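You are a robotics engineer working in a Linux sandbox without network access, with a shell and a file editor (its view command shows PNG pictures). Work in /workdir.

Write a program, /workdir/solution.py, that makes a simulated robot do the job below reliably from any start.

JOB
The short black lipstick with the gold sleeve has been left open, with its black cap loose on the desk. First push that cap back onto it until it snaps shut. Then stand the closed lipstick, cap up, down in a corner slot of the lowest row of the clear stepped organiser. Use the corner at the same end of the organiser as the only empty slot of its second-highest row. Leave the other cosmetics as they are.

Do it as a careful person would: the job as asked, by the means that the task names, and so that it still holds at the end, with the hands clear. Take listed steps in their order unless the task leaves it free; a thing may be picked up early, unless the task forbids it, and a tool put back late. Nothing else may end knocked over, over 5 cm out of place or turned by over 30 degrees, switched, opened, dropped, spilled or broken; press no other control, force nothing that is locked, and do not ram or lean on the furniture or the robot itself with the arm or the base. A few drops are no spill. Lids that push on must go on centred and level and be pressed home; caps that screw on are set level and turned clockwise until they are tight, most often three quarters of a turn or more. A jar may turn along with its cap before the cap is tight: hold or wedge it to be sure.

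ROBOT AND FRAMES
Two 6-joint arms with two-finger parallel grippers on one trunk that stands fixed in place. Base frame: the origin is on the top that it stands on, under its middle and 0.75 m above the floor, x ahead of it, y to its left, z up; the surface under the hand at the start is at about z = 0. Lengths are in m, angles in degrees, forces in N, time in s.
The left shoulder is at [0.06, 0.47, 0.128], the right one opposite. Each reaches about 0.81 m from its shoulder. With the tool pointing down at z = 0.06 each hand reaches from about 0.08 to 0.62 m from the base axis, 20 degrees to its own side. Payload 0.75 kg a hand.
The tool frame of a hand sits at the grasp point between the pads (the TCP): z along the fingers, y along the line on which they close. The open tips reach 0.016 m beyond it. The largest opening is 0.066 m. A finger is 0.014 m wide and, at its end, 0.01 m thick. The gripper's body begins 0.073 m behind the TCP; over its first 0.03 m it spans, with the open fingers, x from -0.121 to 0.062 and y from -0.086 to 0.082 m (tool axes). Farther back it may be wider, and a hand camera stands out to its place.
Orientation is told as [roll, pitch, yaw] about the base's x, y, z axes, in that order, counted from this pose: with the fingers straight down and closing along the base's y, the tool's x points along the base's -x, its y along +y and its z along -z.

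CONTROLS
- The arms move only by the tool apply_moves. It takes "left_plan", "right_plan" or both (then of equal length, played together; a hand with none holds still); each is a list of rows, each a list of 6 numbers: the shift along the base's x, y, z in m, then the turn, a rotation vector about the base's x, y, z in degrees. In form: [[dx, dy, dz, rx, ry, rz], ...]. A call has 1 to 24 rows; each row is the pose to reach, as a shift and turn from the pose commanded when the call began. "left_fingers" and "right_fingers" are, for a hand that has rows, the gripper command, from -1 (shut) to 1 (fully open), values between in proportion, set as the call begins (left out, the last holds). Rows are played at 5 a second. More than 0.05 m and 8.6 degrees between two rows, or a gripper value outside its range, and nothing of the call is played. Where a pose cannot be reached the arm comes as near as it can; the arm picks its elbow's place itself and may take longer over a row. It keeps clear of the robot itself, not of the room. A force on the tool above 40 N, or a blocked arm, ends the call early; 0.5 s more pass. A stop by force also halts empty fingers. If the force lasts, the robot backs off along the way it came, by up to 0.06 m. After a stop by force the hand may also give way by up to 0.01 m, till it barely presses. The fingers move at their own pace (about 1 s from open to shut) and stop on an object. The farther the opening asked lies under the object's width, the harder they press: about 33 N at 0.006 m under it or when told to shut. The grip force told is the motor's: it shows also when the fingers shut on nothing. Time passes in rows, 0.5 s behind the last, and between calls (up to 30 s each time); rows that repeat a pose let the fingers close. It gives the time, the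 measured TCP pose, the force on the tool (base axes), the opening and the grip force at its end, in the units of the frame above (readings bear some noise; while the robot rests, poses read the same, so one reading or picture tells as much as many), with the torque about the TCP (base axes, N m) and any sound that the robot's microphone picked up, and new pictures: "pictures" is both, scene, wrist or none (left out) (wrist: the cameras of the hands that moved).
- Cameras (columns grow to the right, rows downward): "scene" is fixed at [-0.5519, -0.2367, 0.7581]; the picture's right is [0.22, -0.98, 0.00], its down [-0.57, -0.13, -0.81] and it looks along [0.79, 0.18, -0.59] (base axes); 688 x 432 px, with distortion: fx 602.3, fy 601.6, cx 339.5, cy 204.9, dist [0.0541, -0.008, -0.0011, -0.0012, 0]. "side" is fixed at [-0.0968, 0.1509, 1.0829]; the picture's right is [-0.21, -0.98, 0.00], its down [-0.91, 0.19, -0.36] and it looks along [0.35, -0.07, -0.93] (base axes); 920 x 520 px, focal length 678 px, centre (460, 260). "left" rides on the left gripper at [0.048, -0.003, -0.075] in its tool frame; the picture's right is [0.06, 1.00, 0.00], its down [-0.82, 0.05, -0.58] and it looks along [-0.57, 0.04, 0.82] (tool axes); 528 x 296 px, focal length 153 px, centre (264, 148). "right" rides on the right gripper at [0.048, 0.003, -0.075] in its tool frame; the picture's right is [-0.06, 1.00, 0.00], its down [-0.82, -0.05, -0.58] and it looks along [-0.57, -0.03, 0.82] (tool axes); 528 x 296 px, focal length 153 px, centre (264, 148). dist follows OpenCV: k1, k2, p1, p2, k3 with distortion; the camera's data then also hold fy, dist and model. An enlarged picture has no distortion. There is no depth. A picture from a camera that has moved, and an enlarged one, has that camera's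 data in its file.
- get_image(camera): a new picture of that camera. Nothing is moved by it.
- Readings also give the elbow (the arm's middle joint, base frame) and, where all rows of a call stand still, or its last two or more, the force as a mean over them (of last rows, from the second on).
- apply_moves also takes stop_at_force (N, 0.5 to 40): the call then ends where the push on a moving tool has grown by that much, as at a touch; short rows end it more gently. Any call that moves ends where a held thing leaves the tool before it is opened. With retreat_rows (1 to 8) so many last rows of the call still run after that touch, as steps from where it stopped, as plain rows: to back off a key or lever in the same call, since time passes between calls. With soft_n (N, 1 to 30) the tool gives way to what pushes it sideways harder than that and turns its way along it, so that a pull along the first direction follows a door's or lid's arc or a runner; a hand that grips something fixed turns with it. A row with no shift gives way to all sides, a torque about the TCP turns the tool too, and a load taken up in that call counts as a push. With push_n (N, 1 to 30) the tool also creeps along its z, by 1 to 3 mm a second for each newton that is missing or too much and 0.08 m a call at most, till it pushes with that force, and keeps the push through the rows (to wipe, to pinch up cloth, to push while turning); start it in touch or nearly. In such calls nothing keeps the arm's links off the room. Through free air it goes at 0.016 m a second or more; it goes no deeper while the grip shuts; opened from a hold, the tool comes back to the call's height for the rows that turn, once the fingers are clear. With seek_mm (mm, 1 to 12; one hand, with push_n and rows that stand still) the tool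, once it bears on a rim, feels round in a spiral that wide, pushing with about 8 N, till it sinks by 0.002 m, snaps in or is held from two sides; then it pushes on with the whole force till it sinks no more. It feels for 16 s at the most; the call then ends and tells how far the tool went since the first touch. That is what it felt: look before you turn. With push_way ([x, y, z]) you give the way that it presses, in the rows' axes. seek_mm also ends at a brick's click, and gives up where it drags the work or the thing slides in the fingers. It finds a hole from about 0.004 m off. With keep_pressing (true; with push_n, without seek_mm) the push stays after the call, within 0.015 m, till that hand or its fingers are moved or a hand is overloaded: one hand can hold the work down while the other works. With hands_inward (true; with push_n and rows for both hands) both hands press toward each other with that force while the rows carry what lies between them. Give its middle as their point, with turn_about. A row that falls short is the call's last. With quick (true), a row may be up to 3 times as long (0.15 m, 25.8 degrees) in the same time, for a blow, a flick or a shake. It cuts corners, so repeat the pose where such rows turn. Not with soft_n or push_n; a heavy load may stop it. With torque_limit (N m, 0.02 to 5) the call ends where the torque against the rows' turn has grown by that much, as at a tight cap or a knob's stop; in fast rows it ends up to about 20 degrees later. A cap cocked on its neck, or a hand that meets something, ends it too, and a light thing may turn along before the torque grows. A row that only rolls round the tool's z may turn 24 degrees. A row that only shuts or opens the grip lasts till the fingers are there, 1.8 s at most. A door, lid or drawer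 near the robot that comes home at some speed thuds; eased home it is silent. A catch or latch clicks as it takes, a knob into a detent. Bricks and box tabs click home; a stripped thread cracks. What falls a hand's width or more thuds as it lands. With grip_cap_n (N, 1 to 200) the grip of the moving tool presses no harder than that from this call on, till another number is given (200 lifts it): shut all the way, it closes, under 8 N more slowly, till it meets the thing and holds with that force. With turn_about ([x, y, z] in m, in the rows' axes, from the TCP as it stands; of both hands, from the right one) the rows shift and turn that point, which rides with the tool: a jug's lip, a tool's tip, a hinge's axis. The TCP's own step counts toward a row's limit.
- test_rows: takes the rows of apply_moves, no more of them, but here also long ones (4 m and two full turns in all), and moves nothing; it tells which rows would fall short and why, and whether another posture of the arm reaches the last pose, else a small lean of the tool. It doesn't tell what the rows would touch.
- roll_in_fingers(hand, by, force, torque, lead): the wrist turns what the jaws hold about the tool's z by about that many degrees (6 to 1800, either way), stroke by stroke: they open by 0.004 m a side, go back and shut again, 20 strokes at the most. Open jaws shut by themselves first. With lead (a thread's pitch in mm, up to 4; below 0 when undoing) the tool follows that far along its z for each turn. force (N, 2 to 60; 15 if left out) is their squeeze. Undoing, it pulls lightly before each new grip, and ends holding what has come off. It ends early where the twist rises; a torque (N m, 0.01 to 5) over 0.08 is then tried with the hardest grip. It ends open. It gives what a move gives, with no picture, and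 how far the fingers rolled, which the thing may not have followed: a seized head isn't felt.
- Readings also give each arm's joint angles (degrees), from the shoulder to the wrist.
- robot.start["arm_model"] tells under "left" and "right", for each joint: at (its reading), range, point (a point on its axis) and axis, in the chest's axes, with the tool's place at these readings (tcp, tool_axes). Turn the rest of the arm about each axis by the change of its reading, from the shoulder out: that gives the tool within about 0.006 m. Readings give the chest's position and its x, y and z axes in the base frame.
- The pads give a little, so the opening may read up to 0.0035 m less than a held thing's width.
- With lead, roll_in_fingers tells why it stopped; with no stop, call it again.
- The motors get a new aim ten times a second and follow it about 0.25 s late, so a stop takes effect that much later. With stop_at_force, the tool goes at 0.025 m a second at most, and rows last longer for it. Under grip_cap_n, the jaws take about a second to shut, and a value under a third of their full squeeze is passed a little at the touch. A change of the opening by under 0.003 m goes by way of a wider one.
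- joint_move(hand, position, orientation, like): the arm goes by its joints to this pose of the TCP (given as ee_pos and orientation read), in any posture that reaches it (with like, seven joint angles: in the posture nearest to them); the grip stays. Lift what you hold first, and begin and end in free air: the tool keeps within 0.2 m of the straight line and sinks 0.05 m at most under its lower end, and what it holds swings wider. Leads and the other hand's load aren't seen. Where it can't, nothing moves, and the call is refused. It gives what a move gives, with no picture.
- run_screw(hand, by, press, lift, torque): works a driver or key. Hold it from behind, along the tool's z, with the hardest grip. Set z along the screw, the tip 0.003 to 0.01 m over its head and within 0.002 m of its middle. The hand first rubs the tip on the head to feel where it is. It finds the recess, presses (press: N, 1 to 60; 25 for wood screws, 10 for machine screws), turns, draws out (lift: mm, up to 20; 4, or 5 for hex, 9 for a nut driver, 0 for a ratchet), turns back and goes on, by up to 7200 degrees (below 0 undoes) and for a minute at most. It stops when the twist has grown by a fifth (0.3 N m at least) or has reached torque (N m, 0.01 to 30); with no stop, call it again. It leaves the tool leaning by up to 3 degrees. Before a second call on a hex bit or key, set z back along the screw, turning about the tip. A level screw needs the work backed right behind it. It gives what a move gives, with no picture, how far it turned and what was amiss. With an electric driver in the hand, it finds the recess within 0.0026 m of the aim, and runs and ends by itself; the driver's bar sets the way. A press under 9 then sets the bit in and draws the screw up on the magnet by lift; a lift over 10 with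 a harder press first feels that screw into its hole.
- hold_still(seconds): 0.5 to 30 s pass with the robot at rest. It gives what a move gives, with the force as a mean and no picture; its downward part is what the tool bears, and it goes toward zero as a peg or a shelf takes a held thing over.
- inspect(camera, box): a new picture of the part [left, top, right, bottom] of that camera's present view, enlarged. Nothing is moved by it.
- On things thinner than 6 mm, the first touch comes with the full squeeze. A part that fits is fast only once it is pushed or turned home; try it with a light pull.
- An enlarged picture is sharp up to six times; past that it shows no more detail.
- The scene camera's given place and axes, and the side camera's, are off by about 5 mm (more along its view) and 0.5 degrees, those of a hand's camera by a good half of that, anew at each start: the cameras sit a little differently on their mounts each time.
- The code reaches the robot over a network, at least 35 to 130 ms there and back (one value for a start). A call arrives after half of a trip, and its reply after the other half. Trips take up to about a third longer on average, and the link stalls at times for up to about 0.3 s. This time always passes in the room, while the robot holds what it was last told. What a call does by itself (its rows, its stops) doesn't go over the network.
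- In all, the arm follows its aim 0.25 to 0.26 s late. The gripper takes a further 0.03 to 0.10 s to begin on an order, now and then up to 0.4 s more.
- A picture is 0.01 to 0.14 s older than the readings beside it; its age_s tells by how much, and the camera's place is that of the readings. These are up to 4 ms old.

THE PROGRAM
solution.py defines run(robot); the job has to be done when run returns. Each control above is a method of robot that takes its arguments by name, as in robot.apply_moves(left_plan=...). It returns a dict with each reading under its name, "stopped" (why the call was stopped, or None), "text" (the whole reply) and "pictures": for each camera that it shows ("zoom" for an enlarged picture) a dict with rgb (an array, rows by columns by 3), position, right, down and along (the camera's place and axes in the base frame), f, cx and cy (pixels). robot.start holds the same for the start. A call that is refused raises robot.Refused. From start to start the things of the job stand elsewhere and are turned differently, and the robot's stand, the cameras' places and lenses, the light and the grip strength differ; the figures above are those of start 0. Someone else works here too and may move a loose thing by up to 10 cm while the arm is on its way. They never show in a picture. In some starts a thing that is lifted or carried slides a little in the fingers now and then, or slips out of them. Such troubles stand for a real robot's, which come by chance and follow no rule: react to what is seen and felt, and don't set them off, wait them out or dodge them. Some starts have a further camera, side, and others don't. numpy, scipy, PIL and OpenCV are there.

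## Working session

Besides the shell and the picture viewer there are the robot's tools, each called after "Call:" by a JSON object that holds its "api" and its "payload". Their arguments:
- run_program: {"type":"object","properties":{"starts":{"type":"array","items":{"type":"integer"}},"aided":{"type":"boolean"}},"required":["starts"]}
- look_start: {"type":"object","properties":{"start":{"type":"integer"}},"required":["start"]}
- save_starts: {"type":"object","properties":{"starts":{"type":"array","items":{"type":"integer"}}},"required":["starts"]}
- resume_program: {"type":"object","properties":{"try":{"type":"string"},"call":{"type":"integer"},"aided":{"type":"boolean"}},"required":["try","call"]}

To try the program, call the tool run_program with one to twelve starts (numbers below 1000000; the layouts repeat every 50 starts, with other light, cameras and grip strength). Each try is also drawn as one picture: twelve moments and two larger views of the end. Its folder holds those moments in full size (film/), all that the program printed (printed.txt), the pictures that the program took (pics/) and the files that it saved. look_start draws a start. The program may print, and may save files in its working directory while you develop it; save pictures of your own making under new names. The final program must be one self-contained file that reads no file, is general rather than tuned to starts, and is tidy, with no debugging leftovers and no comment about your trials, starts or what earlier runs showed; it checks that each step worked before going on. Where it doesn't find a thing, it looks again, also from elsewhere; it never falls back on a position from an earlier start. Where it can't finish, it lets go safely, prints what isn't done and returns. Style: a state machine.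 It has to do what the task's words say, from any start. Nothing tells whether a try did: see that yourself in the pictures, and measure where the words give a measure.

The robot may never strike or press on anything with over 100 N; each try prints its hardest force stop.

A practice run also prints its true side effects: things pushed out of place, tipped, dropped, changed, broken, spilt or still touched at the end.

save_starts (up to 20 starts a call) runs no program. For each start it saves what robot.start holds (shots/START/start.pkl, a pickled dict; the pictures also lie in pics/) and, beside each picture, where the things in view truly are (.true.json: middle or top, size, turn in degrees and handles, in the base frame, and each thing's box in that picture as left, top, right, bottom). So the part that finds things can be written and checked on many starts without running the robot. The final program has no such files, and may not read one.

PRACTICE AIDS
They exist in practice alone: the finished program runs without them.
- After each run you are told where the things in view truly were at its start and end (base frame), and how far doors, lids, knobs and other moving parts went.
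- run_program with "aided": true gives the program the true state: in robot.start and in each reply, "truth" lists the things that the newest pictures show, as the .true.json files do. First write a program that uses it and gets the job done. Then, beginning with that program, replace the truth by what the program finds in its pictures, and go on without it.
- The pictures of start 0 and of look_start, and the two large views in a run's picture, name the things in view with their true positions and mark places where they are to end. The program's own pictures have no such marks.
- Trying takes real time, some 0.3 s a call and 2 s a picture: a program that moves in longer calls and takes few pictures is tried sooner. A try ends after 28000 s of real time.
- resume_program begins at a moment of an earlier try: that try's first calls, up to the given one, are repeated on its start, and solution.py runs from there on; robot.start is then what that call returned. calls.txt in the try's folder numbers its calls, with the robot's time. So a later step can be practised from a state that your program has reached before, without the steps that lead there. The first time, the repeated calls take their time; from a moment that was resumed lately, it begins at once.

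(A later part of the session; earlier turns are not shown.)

Call:
{"api": "run_program", "payload": {"starts": [6,9,12,13,14,15,17,18,19,20,21,25], "aided": true}}

```text
start 6: the program ran to its end; ended at 99 s after 72 calls; force stops 0; side effects: none; picture: runs/023_start6/film.png
truly, at the start (base frame, m): black lipstick middle [0.073, -0.143, 0.014], turned 142.0 degrees; front row sixth slot top [0.35, -0.18, 0.003], turned -89.0 degrees; plastic sticker wallet middle [0.353, 0.474, 0.014], turned -72.0 degrees; canister lid middle [0.494, 0.618, 0.108], turned -30.0 degrees; purple exercise book middle [0.33, 0.442, 0.01], turned -85.0 degrees; colourful sticker magazine middle [0.351, 0.415, 0.006], turned -87.0 degrees; lower puzzle magazine middle [0.343, 0.419, 0.002], turned -87.0 degrees; white charger cord middle [0.498, 0.566, 0.039]; lamp head middle [0.55, 0.62, 0.153], turned to -0.1 degrees (shut -15.0, open 50.0); white charger plug middle [0.573, 0.494, 0.087], turned -131.0 degrees; yellow lamb figure middle [0.526, 0.424, 0.026], turned -55.0 degrees; red and white canister middle [0.494, 0.618, 0.056], turned -30.0 degrees; mint pen cap middle [0.566, 0.321, 0.13], turned -59.0 degrees; clear green box lid middle [0.592, 0.434, 0.073], turned to -0.0 degrees (shut 0.0, open 115.0); clear jar lid middle [0.584, 0.497, 0.055], turned -90.0 degrees; round hamster figure middle [0.546, 0.354, 0.048], turned -62.0 degrees
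truly, at the end (base frame, m): black lipstick middle [0.349, -0.181, 0.017], turned 132.0 degrees; front row sixth slot top [0.35, -0.18, 0.003], turned -89.0 degrees; plastic sticker wallet middle [0.353, 0.474, 0.014], turned -72.0 degrees; canister lid middle [0.494, 0.618, 0.108], turned -30.0 degrees; purple exercise book middle [0.33, 0.442, 0.01], turned -85.0 degrees; colourful sticker magazine middle [0.351, 0.415, 0.006], turned -87.0 degrees; white charger cord middle [0.498, 0.566, 0.039]; lower puzzle magazine middle [0.343, 0.419, 0.002], turned -87.0 degrees; lamp head middle [0.55, 0.62, 0.153], turned to -0.1 degrees (shut -15.0, open 50.0); white charger plug middle [0.573, 0.494, 0.087], turned -131.0 degrees; yellow lamb figure middle [0.526, 0.424, 0.026], turned -55.0 degrees; red and white canister middle [0.494, 0.618, 0.056], turned -30.0 degrees; mint pen cap middle [0.566, 0.321, 0.13], turned -59.0 degrees; clear green box lid middle [0.592, 0.434, 0.073], turned to -0.0 degrees (shut 0.0, open 115.0); clear jar lid middle [0.584, 0.497, 0.055], turned -90.0 degrees; round hamster figure middle [0.546, 0.354, 0.048], turned -62.0 degrees
truly, parts that move: lamp head turns from -15 (shut) to 50 (open) degrees: -0.1 at the start, -0.1 to -0.1 on the way, -0.1 at the end; clear green box lid turns from 0 (shut) to 115 (open) degrees: -0 at the start, -0 to -0 on the way, -0 at the end; black lipstick sleeve turns from 0 (shut) to 300 (open) degrees: -0 at the start, -0 to 0.8 on the way, 0.8 at the end; black lipstick bullet slides from 0 (shut) to 14 (open) mm: -0 at the start, -0 to -0 on the way, 0 at the end
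Done: the lipstick is capped and stands in the corner slot.

start 9: the program ran to its end; ended at 102 s after 69 calls; force stops 0; side effects: none; picture: runs/023_start9/film.png
truly, at the start (base frame, m): black lipstick middle [0.141, -0.153, 0.014], turned 133.0 degrees; front row sixth slot top [0.35, -0.18, 0.003], turned -89.0 degrees; plastic sticker wallet middle [0.353, 0.474, 0.014], turned -72.0 degrees; canister lid middle [0.494, 0.618, 0.108], turned -30.0 degrees; purple exercise book middle [0.33, 0.442, 0.01], turned -85.0 degrees; colourful sticker magazine middle [0.351, 0.415, 0.006], turned -87.0 degrees; lower puzzle magazine middle [0.343, 0.419, 0.002], turned -87.0 degrees; white charger cord middle [0.498, 0.566, 0.039]; white charger plug middle [0.573, 0.494, 0.087], turned -131.0 degrees; lamp head middle [0.55, 0.62, 0.153], turned to -0.1 degrees (shut -15.0, open 50.0); yellow lamb figure middle [0.526, 0.424, 0.026], turned -55.0 degrees; mint pen cap middle [0.566, 0.321, 0.13], turned -59.0 degrees; red and white canister middle [0.494, 0.618, 0.056], turned -30.0 degrees; clear green box lid middle [0.592, 0.434, 0.073], turned to -0.0 degrees (shut 0.0, open 115.0); clear jar lid middle [0.584, 0.497, 0.055], turned -90.0 degrees; sweet tub lid middle [0.451, -0.58, 0.109], turned -128.0 degrees
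truly, at the end (base frame, m): black lipstick middle [0.35, -0.179, 0.017], turned 128.0 degrees; front row sixth slot top [0.35, -0.18, 0.003], turned -89.0 degrees; plastic sticker wallet middle [0.353, 0.474, 0.014], turned -72.0 degrees; canister lid middle [0.494, 0.618, 0.108], turned -30.0 degrees; purple exercise book middle [0.33, 0.442, 0.01], turned -85.0 degrees; colourful sticker magazine middle [0.351, 0.415, 0.006], turned -87.0 degrees; lower puzzle magazine middle [0.343, 0.419, 0.002], turned -87.0 degrees; white charger cord middle [0.498, 0.566, 0.039]; white charger plug middle [0.573, 0.494, 0.087], turned -131.0 degrees; lamp head middle [0.55, 0.62, 0.153], turned to -0.1 degrees (shut -15.0, open 50.0); yellow lamb figure middle [0.526, 0.424, 0.026], turned -55.0 degrees; mint pen cap middle [0.566, 0.321, 0.13], turned -59.0 degrees; red and white canister middle [0.494, 0.618, 0.056], turned -30.0 degrees; clear green box lid middle [0.592, 0.434, 0.073], turned to -0.0 degrees (shut 0.0, open 115.0); clear jar lid middle [0.584, 0.497, 0.055], turned -90.0 degrees; round hamster figure middle [0.546, 0.354, 0.048], turned -62.0 degrees
truly, parts that move: lamp head turns from -15 (shut) to 50 (open) degrees: -0.1 at the start, -0.1 to -0.1 on the way, -0.1 at the end; clear green box lid turns from 0 (shut) to 115 (open) degrees: -0 at the start, -0 to -0 on the way, -0 at the end; black lipstick sleeve turns from 0 (shut) to 300 (open) degrees: -0 at the start, -0 to 3.9 on the way, 3.9 at the end; black lipstick bullet slides from 0 (shut) to 14 (open) mm: -0 at the start, -0 to 0.2 on the way, 0.2 at the end
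Done: the lipstick is capped and stands in the corner slot.

start 12: the program ran to its end; ended at 97 s after 76 calls; force stops 0; side effects: none; picture: runs/023_start12/film.png
truly, at the start (base frame, m): black lipstick middle [0.161, -0.154, 0.014], turned -80.0 degrees; front row sixth slot top [0.35, -0.18, 0.003], turned -89.0 degrees; plastic sticker wallet middle [0.353, 0.474, 0.014], turned -72.0 degrees; canister lid middle [0.494, 0.618, 0.108], turned -30.0 degrees; purple exercise book middle [0.33, 0.442, 0.01], turned -85.0 degrees; colourful sticker magazine middle [0.351, 0.415, 0.006], turned -87.0 degrees; lamp head middle [0.55, 0.62, 0.153], turned to -0.1 degrees (shut -15.0, open 50.0); lower puzzle magazine middle [0.343, 0.419, 0.002], turned -87.0 degrees; white charger cord middle [0.498, 0.566, 0.039]; white charger plug middle [0.573, 0.494, 0.087], turned -131.0 degrees; yellow lip gloss middle [0.328, -0.278, 0.011], turned -102.0 degrees; yellow lamb figure middle [0.526, 0.424, 0.026], turned -55.0 degrees; mint pen cap middle [0.566, 0.321, 0.13], turned -59.0 degrees; red and white canister middle [0.494, 0.618, 0.056], turned -30.0 degrees; clear green box lid middle [0.592, 0.434, 0.073], turned to -0.0 degrees (shut 0.0, open 115.0); yellow lip gloss wand middle [0.349, -0.282, 0.011], turned -102.0 degrees
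truly, at the end (base frame, m): black lipstick middle [0.35, -0.18, 0.017], turned -79.0 degrees; front row sixth slot top [0.351, -0.18, 0.003], turned -89.0 degrees; plastic sticker wallet middle [0.353, 0.474, 0.014], turned -72.0 degrees; canister lid middle [0.494, 0.618, 0.108], turned -30.0 degrees; purple exercise book middle [0.33, 0.442, 0.01], turned -85.0 degrees; colourful sticker magazine middle [0.351, 0.415, 0.006], turned -87.0 degrees; lamp head middle [0.55, 0.62, 0.153], turned to -0.1 degrees (shut -15.0, open 50.0); lower puzzle magazine middle [0.343, 0.419, 0.002], turned -87.0 degrees; white charger cord middle [0.498, 0.566, 0.039]; white charger plug middle [0.573, 0.494, 0.087], turned -131.0 degrees; yellow lamb figure middle [0.526, 0.424, 0.026], turned -55.0 degrees; mint pen cap middle [0.566, 0.321, 0.13], turned -59.0 degrees; red and white canister middle [0.494, 0.618, 0.056], turned -30.0 degrees; clear green box lid middle [0.592, 0.434, 0.073], turned to -0.0 degrees (shut 0.0, open 115.0); clear jar lid middle [0.584, 0.497, 0.055], turned -90.0 degrees; short black pen cap middle [0.581, 0.325, 0.123], turned -58.0 degrees
truly, parts that move: lamp head turns from -15 (shut) to 50 (open) degrees: -0.1 at the start, -0.1 to -0.1 on the way, -0.1 at the end; clear green box lid turns from 0 (shut) to 115 (open) degrees: -0 at the start, -0 to -0 on the way, -0 at the end; black lipstick sleeve turns from 0 (shut) to 300 (open) degrees: -0 at the start, -0 to 0.3 on the way, 0.3 at the end; black lipstick bullet slides from 0 (shut) to 14 (open) mm: -0 at the start, -0 to -0 on the way, 0 at the end
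Done: the lipstick is capped and stands in the corner slot.

start 13: the program ran to its end; ended at 108 s after 76 calls; force stops 0; side effects: none; picture: runs/023_start13/film.png
truly, at the start (base frame, m): black lipstick middle [0.103, -0.161, 0.014], turned -177.0 degrees; front row sixth slot top [0.35, -0.18, 0.003], turned -89.0 degrees; square dusty pink lip gloss wand middle [0.401, -0.051, 0.079], turned -90.0 degrees; beige square lip gloss wand middle [0.427, -0.05, 0.103], turned -90.0 degrees; square mauve-pink lip gloss wand middle [0.401, -0.076, 0.078], turned -90.0 degrees; plum lip gloss wand middle [0.427, -0.072, 0.103], turned -90.0 degrees; black-capped rosewood lip gloss wand middle [0.401, -0.105, 0.078], turned -90.0 degrees; dark teal lip gloss wand middle [0.427, -0.097, 0.103], turned -90.0 degrees; lilac lip gloss wand middle [0.268, -0.033, 0.009], turned -6.0 degrees; square dusty pink lip gloss middle [0.401, -0.051, 0.054], turned -90.0 degrees; coral lip gloss wand middle [0.299, -0.044, 0.007], turned 4.0 degrees; black-capped terracotta lip gloss wand middle [0.402, -0.131, 0.078], turned -90.0 degrees; beige square lip gloss middle [0.427, -0.05, 0.074], turned -90.0 degrees; pink rosette lip gloss wand middle [0.427, -0.124, 0.102], turned -90.0 degrees; red and white lipstick middle [0.237, -0.031, 0.01], turned 174.0 degrees; lilac lip gloss middle [0.266, -0.055, 0.008], turned -6.0 degrees
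truly, at the end (base frame, m): black lipstick middle [0.35, -0.18, 0.017], turned 174.0 degrees; front row sixth slot top [0.35, -0.18, 0.003], turned -89.0 degrees; cream jar lid middle [0.298, -0.573, 0.05], turned -115.0 degrees; purple exercise book middle [0.33, 0.442, 0.01], turned -85.0 degrees; plastic sticker wallet middle [0.353, 0.475, 0.014], turned -72.0 degrees; colourful sticker magazine middle [0.351, 0.415, 0.006], turned -87.0 degrees; lower puzzle magazine middle [0.343, 0.419, 0.002], turned -87.0 degrees; powder compact lid middle [0.4, -0.516, 0.025], turned to 0.1 degrees (shut 0.0, open 100.0); green mouse mat middle [0.412, -0.413, 0.001], turned -93.0 degrees; white cream jar middle [0.298, -0.573, 0.027], turned -115.0 degrees; yellow lip gloss middle [0.328, -0.278, 0.011], turned -102.0 degrees; yellow lip gloss wand middle [0.349, -0.282, 0.011], turned -102.0 degrees; black sunglasses middle [0.548, -0.431, 0.094], turned -98.0 degrees; small wire sunglasses middle [0.528, -0.381, 0.065], turned -90.0 degrees; pale pink flowered lip gloss middle [0.335, -0.256, 0.009], turned -101.0 degrees; pale pink flowered lip gloss wand middle [0.354, -0.26, 0.009], turned -101.0 degrees
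truly, parts that move: black lipstick sleeve turns from 0 (shut) to 300 (open) degrees: -0 at the start, -0 to 5.6 on the way, 5.5 at the end; black lipstick bullet slides from 0 (shut) to 14 (open) mm: -0 at the start, -0 to 0.2 on the way, 0.2 at the end; powder compact catch slides from 0 (shut) to 2 (open) mm: -0 at the start, -0 to -0 on the way, -0 at the end; powder compact lid turns from 0 (shut) to 100 (open) degrees: 0.1 at the start, 0.1 to 0.1 on the way, 0.1 at the end
Done: the lipstick is capped and stands in the corner slot.

start 14: the program ran to its end; ended at 101 s after 79 calls; force stops 0; side effects: none; picture: runs/023_start14/film.png
truly, at the start (base frame, m): black lipstick middle [0.085, -0.145, 0.014], turned -79.0 degrees; front row sixth slot top [0.35, -0.18, 0.003], turned -89.0 degrees; cream jar lid middle [0.298, -0.573, 0.05], turned -115.0 degrees; sweet tub lid middle [0.451, -0.58, 0.109], turned -128.0 degrees; canister lid middle [0.494, 0.618, 0.108], turned -30.0 degrees; plastic sticker wallet middle [0.353, 0.474, 0.014], turned -72.0 degrees; lamp head middle [0.55, 0.62, 0.153], turned to -0.1 degrees (shut -15.0, open 50.0); powder compact lid middle [0.4, -0.516, 0.025], turned to 0.1 degrees (shut 0.0, open 100.0); white cream jar middle [0.298, -0.573, 0.027], turned -115.0 degrees; purple exercise book middle [0.33, 0.442, 0.01], turned -85.0 degrees; white charger plug middle [0.573, 0.494, 0.087], turned -131.0 degrees; powder compact catch middle [0.378, -0.497, 0.01], slid to -0.0 (shut 0.0, open 0.002); white charger cord middle [0.498, 0.566, 0.039]; colourful sticker magazine middle [0.351, 0.415, 0.006], turned -87.0 degrees; lower puzzle magazine middle [0.343, 0.419, 0.002], turned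 -87.0 degrees; pink piglet powder compact middle [0.4, -0.516, 0.008], turned -132.0 degrees
truly, at the end (base frame, m): black lipstick middle [0.349, -0.18, 0.017], turned -93.0 degrees; front row sixth slot top [0.35, -0.18, 0.003], turned -89.0 degrees; canister lid middle [0.494, 0.618, 0.108], turned -30.0 degrees; plastic sticker wallet middle [0.353, 0.474, 0.014], turned -72.0 degrees; lamp head middle [0.55, 0.62, 0.153], turned to -0.1 degrees (shut -15.0, open 50.0); purple exercise book middle [0.33, 0.442, 0.01], turned -85.0 degrees; white charger plug middle [0.573, 0.494, 0.087], turned -131.0 degrees; white charger cord middle [0.498, 0.566, 0.039]; colourful sticker magazine middle [0.351, 0.415, 0.006], turned -87.0 degrees; lower puzzle magazine middle [0.343, 0.419, 0.002], turned -87.0 degrees; mint pen cap middle [0.566, 0.321, 0.13], turned -59.0 degrees; cream jar lid middle [0.298, -0.573, 0.05], turned -115.0 degrees; yellow lamb figure middle [0.526, 0.424, 0.026], turned -55.0 degrees; red and white canister middle [0.494, 0.618, 0.056], turned -30.0 degrees; clear green box lid middle [0.592, 0.434, 0.073], turned to -0.0 degrees (shut 0.0, open 115.0); clear jar lid middle [0.584, 0.497, 0.055], turned -90.0 degrees
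truly, parts that move: lamp head turns from -15 (shut) to 50 (open) degrees: -0.1 at the start, -0.1 to -0.1 on the way, -0.1 at the end; powder compact lid turns from 0 (shut) to 100 (open) degrees: 0.1 at the start, 0.1 to 0.1 on the way, 0.1 at the end; powder compact catch slides from 0 (shut) to 2 (open) mm: -0 at the start, -0 to -0 on the way, -0 at the end; black lipstick sleeve turns from 0 (shut) to 300 (open) degrees: -0 at the start, -0 to 4.7 on the way, 4.5 at the end; black lipstick bullet slides from 0 (shut) to 14 (open) mm: -0 at the start, -0 to 0.2 on the way, 0.2 at the end; clear green box lid turns from 0 (shut) to 115 (open) degrees: -0 at the start, -0 to -0 on the way, -0 at the end
Done: the lipstick is capped and stands in the corner slot.

start 15: the program ran to its end; ended at 118 s after 86 calls; force stops 0; side effects: none; picture: runs/023_start15/film.png
truly, at the start (base frame, m): black lipstick middle [0.128, -0.318, 0.014], turned -77.0 degrees; front row sixth slot top [0.35, -0.23, 0.003], turned -89.0 degrees; square dusty pink lip gloss wand middle [0.401, -0.101, 0.079], turned -90.0 degrees; beige square lip gloss wand middle [0.427, -0.1, 0.103], turned -90.0 degrees; square mauve-pink lip gloss wand middle [0.401, -0.126, 0.078], turned -90.0 degrees; plum lip gloss wand middle [0.427, -0.122, 0.103], turned -90.0 degrees; lilac lip gloss wand middle [0.268, -0.083, 0.009], turned -6.0 degrees; coral lip gloss wand middle [0.299, -0.094, 0.007], turned 4.0 degrees; blush pink lip gloss middle [0.363, 0.0, 0.009], turned -86.0 degrees; square dusty pink lip gloss middle [0.401, -0.101, 0.054], turned -90.0 degrees; dark teal lip gloss wand middle [0.427, -0.147, 0.103], turned -90.0 degrees; red and white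 lipstick middle [0.237, -0.081, 0.01], turned 174.0 degrees; black-capped rosewood lip gloss wand middle [0.401, -0.155, 0.078], turned -90.0 degrees; beige square lip gloss middle [0.427, -0.1, 0.074], turned -90.0 degrees; slim nude lip gloss middle [0.364, -0.074, 0.007], turned -83.0 degrees; lilac lip gloss middle [0.266, -0.105, 0.008], turned -6.0 degrees
truly, at the end (base frame, m): black lipstick middle [0.35, -0.229, 0.017], turned -70.0 degrees; front row sixth slot top [0.351, -0.23, 0.003], turned -89.0 degrees; plastic sticker wallet middle [0.353, 0.425, 0.014], turned -72.0 degrees; purple exercise book middle [0.33, 0.392, 0.01], turned -85.0 degrees; yellow lip gloss middle [0.328, -0.328, 0.011], turned -102.0 degrees; yellow lip gloss wand middle [0.349, -0.332, 0.011], turned -102.0 degrees; brick-red lip gloss wand middle [0.429, -0.23, 0.095], turned -90.0 degrees; colourful sticker magazine middle [0.351, 0.365, 0.006], turned -87.0 degrees; pale pink flowered lip gloss middle [0.335, -0.306, 0.009], turned -101.0 degrees; lower puzzle magazine middle [0.343, 0.369, 0.002], turned -87.0 degrees; pale pink flowered lip gloss wand middle [0.354, -0.31, 0.009], turned -101.0 degrees; black lipstick cap middle [0.35, -0.229, 0.052], turned -98.0 degrees; green mouse mat middle [0.412, -0.463, 0.001], turned -93.0 degrees; deep coral capsule lip gloss middle [0.315, -0.283, 0.008], turned -101.0 degrees; deep coral capsule lip gloss wand middle [0.345, -0.289, 0.008], turned -101.0 degrees; cream jar lid middle [0.298, -0.623, 0.05], turned -115.0 degrees
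truly, parts that move: pale pink basket left handle turns from 0 (shut) to 104 (open) degrees: -0 at the start, -0 to -0 on the way, -0 at the end; pale pink basket right handle turns from 0 (shut) to 104 (open) degrees: -0 at the start, -0 to -0 on the way, -0 at the end; black lipstick sleeve turns from 0 (shut) to 300 (open) degrees: -0 at the start, -0 to 4.3 on the way, 4.3 at the end; black lipstick bullet slides from 0 (shut) to 14 (open) mm: -0 at the start, -0 to 0.2 on the way, 0.2 at the end
Done: the lipstick is capped and stands in the corner slot.

start 17: the program ran to its end; ended at 278 s after 231 calls; force stops 0; side effects: none; picture: runs/023_start17/film.png
truly, at the start (base frame, m): black lipstick middle [0.084, -0.104, 0.014], turned 103.0 degrees; front row sixth slot top [0.35, -0.18, 0.003], turned -89.0 degrees; square dusty pink lip gloss wand middle [0.401, -0.051, 0.079], turned -90.0 degrees; beige square lip gloss wand middle [0.427, -0.05, 0.103], turned -90.0 degrees; square mauve-pink lip gloss wand middle [0.401, -0.076, 0.078], turned -90.0 degrees; plum lip gloss wand middle [0.427, -0.072, 0.103], turned -90.0 degrees; black-capped rosewood lip gloss wand middle [0.401, -0.105, 0.078], turned -90.0 degrees; dark teal lip gloss wand middle [0.427, -0.097, 0.103], turned -90.0 degrees; lilac lip gloss wand middle [0.268, -0.033, 0.009], turned -6.0 degrees; coral lip gloss wand middle [0.299, -0.044, 0.007], turned 4.0 degrees; square dusty pink lip gloss middle [0.401, -0.051, 0.054], turned -90.0 degrees; red and white lipstick middle [0.237, -0.031, 0.01], turned 174.0 degrees; beige square lip gloss middle [0.427, -0.05, 0.074], turned -90.0 degrees; lilac lip gloss middle [0.266, -0.055, 0.008], turned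 -6.0 degrees; black-capped terracotta lip gloss wand middle [0.402, -0.131, 0.078], turned -90.0 degrees; square mauve-pink lip gloss middle [0.401, -0.076, 0.054], turned -90.0 degrees
truly, at the end (base frame, m): black lipstick middle [0.352, -0.048, 0.017], turned 103.0 degrees; front row sixth slot top [0.351, -0.178, 0.003], turned -91.0 degrees; cream jar lid middle [0.298, -0.573, 0.05], turned -115.0 degrees; purple exercise book middle [0.33, 0.442, 0.01], turned -85.0 degrees; plastic sticker wallet middle [0.353, 0.475, 0.014], turned -72.0 degrees; colourful sticker magazine middle [0.351, 0.415, 0.006], turned -87.0 degrees; sweet tub lid middle [0.451, -0.58, 0.109], turned -128.0 degrees; lower puzzle magazine middle [0.343, 0.419, 0.002], turned -87.0 degrees; powder compact catch middle [0.378, -0.496, 0.01], slid to -0.0 (shut 0.0, open 0.002); powder compact lid middle [0.4, -0.516, 0.025], turned to 0.1 degrees (shut 0.0, open 100.0); green mouse mat middle [0.412, -0.413, 0.001], turned -93.0 degrees; white cream jar middle [0.298, -0.573, 0.027], turned -115.0 degrees; yellow lip gloss middle [0.328, -0.278, 0.011], turned -102.0 degrees; pink piglet powder compact middle [0.4, -0.516, 0.008], turned -132.0 degrees; yellow lip gloss wand middle [0.349, -0.282, 0.011], turned -102.0 degrees; black sunglasses middle [0.548, -0.431, 0.094], turned -98.0 degrees
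truly, parts that move: powder compact lid turns from 0 (shut) to 100 (open) degrees: 0.1 at the start, 0.1 to 0.1 on the way, 0.1 at the end; powder compact catch slides from 0 (shut) to 2 (open) mm: -0 at the start, -0 to -0 on the way, -0 at the end; black lipstick sleeve turns from 0 (shut) to 300 (open) degrees: -0 at the start, -0 to 1 on the way, 0.7 at the end; black lipstick bullet slides from 0 (shut) to 14 (open) mm: -0 at the start, -0 to -0 on the way, 0 at the end
lower: the lipstick would not go down into the slot
lower: the lipstick would not go down into the slot
lower: the lipstick would not go down into the slot
lower: the lipstick would not go down into the slot
Done: the lipstick is capped and stands in the corner slot.

start 18: the program ran to its end; ended at 106 s after 78 calls; force stops 0; side effects: none; picture: runs/023_start18/film.png
truly, at the start (base frame, m): black lipstick middle [0.167, -0.187, 0.014], turned -2.0 degrees; front row sixth slot top [0.35, -0.18, 0.003], turned -89.0 degrees; canister lid middle [0.494, 0.618, 0.108], turned -30.0 degrees; plastic sticker wallet middle [0.353, 0.474, 0.014], turned -72.0 degrees; black sunglasses middle [0.548, -0.431, 0.094], turned -98.0 degrees; small wire sunglasses middle [0.528, -0.381, 0.065], turned -90.0 degrees; purple exercise book middle [0.33, 0.442, 0.01], turned -85.0 degrees; lamp head middle [0.55, 0.62, 0.153], turned to -0.1 degrees (shut -15.0, open 50.0); colourful sticker magazine middle [0.351, 0.415, 0.006], turned -87.0 degrees; sweet tub lid middle [0.451, -0.58, 0.109], turned -128.0 degrees; white charger plug middle [0.573, 0.494, 0.087], turned -131.0 degrees; green mouse mat middle [0.412, -0.414, 0.001], turned -93.0 degrees; white charger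 cord middle [0.498, 0.566, 0.039]; lower puzzle magazine middle [0.343, 0.419, 0.002], turned -87.0 degrees; powder compact lid middle [0.4, -0.516, 0.025], turned to 0.1 degrees (shut 0.0, open 100.0); powder compact catch middle [0.378, -0.497, 0.01], slid to -0.0 (shut 0.0, open 0.002)
truly, at the end (base frame, m): black lipstick middle [0.351, -0.179, 0.017], turned 1.0 degrees; front row sixth slot top [0.35, -0.18, 0.003], turned -89.0 degrees; canister lid middle [0.494, 0.618, 0.108], turned -30.0 degrees; plastic sticker wallet middle [0.353, 0.474, 0.014], turned -72.0 degrees; purple exercise book middle [0.33, 0.442, 0.01], turned -85.0 degrees; lamp head middle [0.55, 0.62, 0.153], turned to -0.1 degrees (shut -15.0, open 50.0); colourful sticker magazine middle [0.351, 0.415, 0.006], turned -87.0 degrees; white charger plug middle [0.573, 0.494, 0.087], turned -131.0 degrees; white charger cord middle [0.498, 0.566, 0.039]; lower puzzle magazine middle [0.343, 0.419, 0.002], turned -87.0 degrees; yellow lamb figure middle [0.526, 0.424, 0.026], turned -55.0 degrees; mint pen cap middle [0.566, 0.321, 0.13], turned -59.0 degrees; red and white canister middle [0.494, 0.618, 0.056], turned -30.0 degrees; clear green box lid middle [0.592, 0.434, 0.073], turned to -0.0 degrees (shut 0.0, open 115.0); clear jar lid middle [0.584, 0.497, 0.055], turned -90.0 degrees; cream jar lid middle [0.298, -0.573, 0.05], turned -115.0 degrees
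truly, parts that move: lamp head turns from -15 (shut) to 50 (open) degrees: -0.1 at the start, -0.1 to -0.1 on the way, -0.1 at the end; powder compact lid turns from 0 (shut) to 100 (open) degrees: 0.1 at the start, 0.1 to 0.1 on the way, 0.1 at the end; powder compact catch slides from 0 (shut) to 2 (open) mm: -0 at the start, -0 to -0 on the way, -0 at the end; black lipstick sleeve turns from 0 (shut) to 300 (open) degrees: -0 at the start, -0 to 0.7 on the way, 0.7 at the end; black lipstick bullet slides from 0 (shut) to 14 (open) mm: -0 at the start, -0 to -0 on the way, 0 at the end; clear green box lid turns from 0 (shut) to 115 (open) degrees: -0 at the start, -0 to -0 on the way, -0 at the end
Done: the lipstick is capped and stands in the corner slot.

start 19: the program ran to its end; ended at 116 s after 80 calls; force stops 0; side effects: none; picture: runs/023_start19/film.png
truly, at the start (base frame, m): black lipstick middle [0.162, -0.093, 0.014], turned 37.0 degrees; front row sixth slot top [0.35, -0.18, 0.003], turned -89.0 degrees; square dusty pink lip gloss wand middle [0.401, -0.051, 0.079], turned -90.0 degrees; beige square lip gloss wand middle [0.427, -0.05, 0.103], turned -90.0 degrees; square mauve-pink lip gloss wand middle [0.401, -0.077, 0.078], turned -90.0 degrees; plum lip gloss wand middle [0.427, -0.072, 0.103], turned -90.0 degrees; black-capped rosewood lip gloss wand middle [0.401, -0.105, 0.078], turned -90.0 degrees; dark teal lip gloss wand middle [0.427, -0.097, 0.103], turned -90.0 degrees; lilac lip gloss wand middle [0.268, -0.033, 0.009], turned -6.0 degrees; coral lip gloss wand middle [0.299, -0.044, 0.007], turned 4.0 degrees; square dusty pink lip gloss middle [0.401, -0.051, 0.054], turned -90.0 degrees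; red and white lipstick middle [0.237, -0.031, 0.01], turned 174.0 degrees; lilac lip gloss middle [0.266, -0.055, 0.008], turned -6.0 degrees; black-capped terracotta lip gloss wand middle [0.402, -0.131, 0.078], turned -90.0 degrees; beige square lip gloss middle [0.427, -0.05, 0.074], turned -90.0 degrees; pink rosette lip gloss wand middle [0.427, -0.124, 0.102], turned -90.0 degrees
truly, at the end (base frame, m): black lipstick middle [0.351, -0.179, 0.017], turned 37.0 degrees; front row sixth slot top [0.351, -0.18, 0.003], turned -89.0 degrees; cream jar lid middle [0.298, -0.573, 0.05], turned -115.0 degrees; purple exercise book middle [0.33, 0.442, 0.01], turned -85.0 degrees; sweet tub lid middle [0.451, -0.58, 0.109], turned -128.0 degrees; plastic sticker wallet middle [0.353, 0.474, 0.014], turned -72.0 degrees; colourful sticker magazine middle [0.351, 0.415, 0.006], turned -87.0 degrees; powder compact catch middle [0.378, -0.497, 0.01], slid to -0.0 (shut 0.0, open 0.002); lower puzzle magazine middle [0.343, 0.419, 0.002], turned -87.0 degrees; powder compact lid middle [0.4, -0.516, 0.025], turned to 0.1 degrees (shut 0.0, open 100.0); green mouse mat middle [0.412, -0.414, 0.001], turned -93.0 degrees; white cream jar middle [0.298, -0.573, 0.027], turned -115.0 degrees; pink piglet powder compact middle [0.4, -0.516, 0.008], turned -132.0 degrees; yellow lip gloss middle [0.328, -0.278, 0.011], turned -102.0 degrees; yellow lip gloss wand middle [0.349, -0.282, 0.011], turned -102.0 degrees; black sunglasses middle [0.548, -0.431, 0.094], turned -98.0 degrees
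truly, parts that move: black lipstick sleeve turns from 0 (shut) to 300 (open) degrees: -0 at the start, -0 to 3.4 on the way, 3.3 at the end; black lipstick bullet slides from 0 (shut) to 14 (open) mm: -0 at the start, -0 to 0.1 on the way, 0.1 at the end; powder compact catch slides from 0 (shut) to 2 (open) mm: -0 at the start, -0 to -0 on the way, -0 at the end; powder compact lid turns from 0 (shut) to 100 (open) degrees: 0.1 at the start, 0.1 to 0.1 on the way, 0.1 at the end
Done: the lipstick is capped and stands in the corner slot.

start 20: the program ran to its end; ended at 93 s after 71 calls; force stops 0; side effects: none; picture: runs/023_start20/film.png
truly, at the start (base frame, m): black lipstick middle [0.179, -0.268, 0.014], turned 6.0 degrees; front row sixth slot top [0.35, -0.18, 0.003], turned -89.0 degrees; canister lid middle [0.494, 0.618, 0.108], turned -30.0 degrees; plastic sticker wallet middle [0.353, 0.474, 0.014], turned -72.0 degrees; purple exercise book middle [0.33, 0.442, 0.01], turned -85.0 degrees; lamp head middle [0.55, 0.62, 0.153], turned to -0.1 degrees (shut -15.0, open 50.0); colourful sticker magazine middle [0.351, 0.415, 0.006], turned -87.0 degrees; white charger plug middle [0.573, 0.494, 0.087], turned -131.0 degrees; black lipstick sleeve middle [0.179, -0.268, 0.039], turned to -0.0 degrees (shut 0.0, open 300.0); black lipstick bullet middle [0.179, -0.268, 0.038], slid to -0.0 (shut 0.0, open 0.014); white charger cord middle [0.498, 0.566, 0.039]; lower puzzle magazine middle [0.343, 0.419, 0.002], turned -87.0 degrees; mint pen cap middle [0.566, 0.321, 0.13], turned -59.0 degrees; yellow lamb figure middle [0.526, 0.424, 0.026], turned -55.0 degrees; yellow lip gloss middle [0.328, -0.278, 0.011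], turned -102.0 degrees; clear green box lid middle [0.592, 0.434, 0.073], turned to -0.0 degrees (shut 0.0, open 115.0)
truly, at the end (base frame, m): black lipstick middle [0.35, -0.178, 0.017], turned 18.0 degrees; front row sixth slot top [0.352, -0.179, 0.003], turned -89.0 degrees; canister lid middle [0.494, 0.618, 0.108], turned -30.0 degrees; plastic sticker wallet middle [0.353, 0.474, 0.014], turned -72.0 degrees; purple exercise book middle [0.33, 0.442, 0.01], turned -85.0 degrees; lamp head middle [0.55, 0.62, 0.153], turned to -0.1 degrees (shut -15.0, open 50.0); colourful sticker magazine middle [0.351, 0.415, 0.006], turned -87.0 degrees; white charger plug middle [0.573, 0.494, 0.087], turned -131.0 degrees; white charger cord middle [0.498, 0.566, 0.039]; lower puzzle magazine middle [0.343, 0.419, 0.002], turned -87.0 degrees; mint pen cap middle [0.566, 0.321, 0.13], turned -59.0 degrees; yellow lamb figure middle [0.526, 0.424, 0.026], turned -55.0 degrees; clear green box lid middle [0.592, 0.434, 0.073], turned to -0.0 degrees (shut 0.0, open 115.0); cream jar lid middle [0.298, -0.573, 0.05], turned -115.0 degrees; red and white canister middle [0.494, 0.618, 0.056], turned -30.0 degrees; clear jar lid middle [0.584, 0.497, 0.055], turned -90.0 degrees
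truly, parts that move: lamp head turns from -15 (shut) to 50 (open) degrees: -0.1 at the start, -0.1 to -0.1 on the way, -0.1 at the end; black lipstick sleeve turns from 0 (shut) to 300 (open) degrees: -0 at the start, -0 to 6 on the way, 6 at the end; black lipstick bullet slides from 0 (shut) to 14 (open) mm: -0 at the start, -0 to 0.3 on the way, 0.3 at the end; clear green box lid turns from 0 (shut) to 115 (open) degrees: -0 at the start, -0 to -0 on the way, -0 at the end
Done: the lipstick is capped and stands in the corner slot.

start 21: the program ran to its end; ended at 114 s after 82 calls; force stops 0; side effects: none; picture: runs/023_start21/film.png
truly, at the start (base frame, m): black lipstick middle [0.076, -0.174, 0.014], turned -109.0 degrees; front row sixth slot top [0.35, -0.18, 0.003], turned -89.0 degrees; square dusty pink lip gloss wand middle [0.401, -0.051, 0.079], turned -90.0 degrees; beige square lip gloss wand middle [0.427, -0.05, 0.103], turned -90.0 degrees; square mauve-pink lip gloss wand middle [0.401, -0.077, 0.078], turned -90.0 degrees; plum lip gloss wand middle [0.427, -0.072, 0.103], turned -90.0 degrees; black-capped rosewood lip gloss wand middle [0.401, -0.105, 0.078], turned -90.0 degrees; dark teal lip gloss wand middle [0.427, -0.097, 0.103], turned -90.0 degrees; lilac lip gloss wand middle [0.268, -0.033, 0.009], turned -6.0 degrees; square dusty pink lip gloss middle [0.401, -0.051, 0.054], turned -90.0 degrees; coral lip gloss wand middle [0.299, -0.044, 0.007], turned 4.0 degrees; beige square lip gloss middle [0.427, -0.05, 0.074], turned -90.0 degrees; red and white lipstick middle [0.237, -0.031, 0.01], turned 174.0 degrees; black-capped terracotta lip gloss wand middle [0.402, -0.131, 0.078], turned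 -90.0 degrees; square mauve-pink lip gloss middle [0.401, -0.077, 0.054], turned -90.0 degrees; plum lip gloss middle [0.427, -0.072, 0.075], turned -90.0 degrees
truly, at the end (base frame, m): black lipstick middle [0.35, -0.178, 0.017], turned -131.0 degrees; front row sixth slot top [0.351, -0.18, 0.003], turned -89.0 degrees; cream jar lid middle [0.298, -0.573, 0.05], turned -115.0 degrees; purple exercise book middle [0.33, 0.442, 0.01], turned -85.0 degrees; sweet tub lid middle [0.451, -0.58, 0.109], turned -128.0 degrees; plastic sticker wallet middle [0.353, 0.474, 0.014], turned -72.0 degrees; colourful sticker magazine middle [0.351, 0.415, 0.006], turned -87.0 degrees; powder compact catch middle [0.378, -0.497, 0.01], slid to -0.0 (shut 0.0, open 0.002); powder compact lid middle [0.4, -0.516, 0.025], turned to 0.1 degrees (shut 0.0, open 100.0); lower puzzle magazine middle [0.343, 0.419, 0.002], turned -87.0 degrees; green mouse mat middle [0.412, -0.414, 0.001], turned -93.0 degrees; white cream jar middle [0.298, -0.573, 0.027], turned -115.0 degrees; pink piglet powder compact middle [0.4, -0.516, 0.008], turned -132.0 degrees; yellow lip gloss middle [0.328, -0.278, 0.011], turned -102.0 degrees; yellow lip gloss wand middle [0.349, -0.282, 0.011], turned -102.0 degrees; black sunglasses middle [0.548, -0.431, 0.094], turned -98.0 degrees
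truly, parts that move: powder compact lid turns from 0 (shut) to 100 (open) degrees: 0.1 at the start, 0.1 to 0.1 on the way, 0.1 at the end; powder compact catch slides from 0 (shut) to 2 (open) mm: -0 at the start, -0 to -0 on the way, -0 at the end; black lipstick sleeve turns from 0 (shut) to 300 (open) degrees: -0 at the start, -0 to -0 on the way, -0 at the end; black lipstick bullet slides from 0 (shut) to 14 (open) mm: -0 at the start, -0 to -0 on the way, -0 at the end
Done: the lipstick is capped and stands in the corner slot.

start 25: the program ran to its end; ended at 111 s after 78 calls; force stops 0; side effects: none; picture: runs/023_start25/film.png
truly, at the start (base frame, m): black lipstick middle [0.063, -0.17, 0.014], turned -28.0 degrees; front row sixth slot top [0.35, -0.18, 0.003], turned -89.0 degrees; square dusty pink lip gloss wand middle [0.401, -0.051, 0.079], turned -90.0 degrees; beige square lip gloss wand middle [0.427, -0.05, 0.103], turned -90.0 degrees; square mauve-pink lip gloss wand middle [0.401, -0.076, 0.078], turned -90.0 degrees; plum lip gloss wand middle [0.427, -0.072, 0.103], turned -90.0 degrees; black-capped rosewood lip gloss wand middle [0.401, -0.105, 0.078], turned -90.0 degrees; dark teal lip gloss wand middle [0.427, -0.097, 0.103], turned -90.0 degrees; lilac lip gloss wand middle [0.268, -0.033, 0.009], turned -6.0 degrees; square dusty pink lip gloss middle [0.401, -0.051, 0.054], turned -90.0 degrees; coral lip gloss wand middle [0.299, -0.044, 0.007], turned 4.0 degrees; beige square lip gloss middle [0.427, -0.05, 0.074], turned -90.0 degrees; black-capped terracotta lip gloss wand middle [0.402, -0.131, 0.078], turned -90.0 degrees; red and white lipstick middle [0.237, -0.031, 0.01], turned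 174.0 degrees; lilac lip gloss middle [0.266, -0.055, 0.008], turned -6.0 degrees; square mauve-pink lip gloss middle [0.401, -0.076, 0.054], turned -90.0 degrees
truly, at the end (base frame, m): black lipstick middle [0.349, -0.179, 0.017], turned -43.0 degrees; front row sixth slot top [0.35, -0.18, 0.003], turned -89.0 degrees; cream jar lid middle [0.298, -0.573, 0.05], turned -115.0 degrees; purple exercise book middle [0.33, 0.442, 0.01], turned -85.0 degrees; plastic sticker wallet middle [0.353, 0.475, 0.014], turned -72.0 degrees; sweet tub lid middle [0.451, -0.58, 0.109], turned -128.0 degrees; colourful sticker magazine middle [0.351, 0.415, 0.006], turned -87.0 degrees; lower puzzle magazine middle [0.343, 0.419, 0.002], turned -87.0 degrees; powder compact catch middle [0.378, -0.496, 0.01], slid to -0.0 (shut 0.0, open 0.002); powder compact lid middle [0.4, -0.516, 0.025], turned to 0.1 degrees (shut 0.0, open 100.0); white cream jar middle [0.298, -0.573, 0.027], turned -115.0 degrees; green mouse mat middle [0.412, -0.413, 0.001], turned -93.0 degrees; pink piglet powder compact middle [0.4, -0.516, 0.008], turned -132.0 degrees; yellow lip gloss middle [0.328, -0.278, 0.011], turned -102.0 degrees; yellow lip gloss wand middle [0.349, -0.282, 0.011], turned -102.0 degrees; black sunglasses middle [0.548, -0.431, 0.094], turned -98.0 degrees
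truly, parts that move: powder compact lid turns from 0 (shut) to 100 (open) degrees: 0.1 at the start, 0.1 to 0.1 on the way, 0.1 at the end; powder compact catch slides from 0 (shut) to 2 (open) mm: -0 at the start, -0 to -0 on the way, -0 at the end; black lipstick sleeve turns from 0 (shut) to 300 (open) degrees: -0 at the start, -0 to 3.4 on the way, 3.4 at the end; black lipstick bullet slides from 0 (shut) to 14 (open) mm: -0 at the start, -0 to 0.1 on the way, 0.1 at the end
Done: the lipstick is capped and stands in the corner slot.
```

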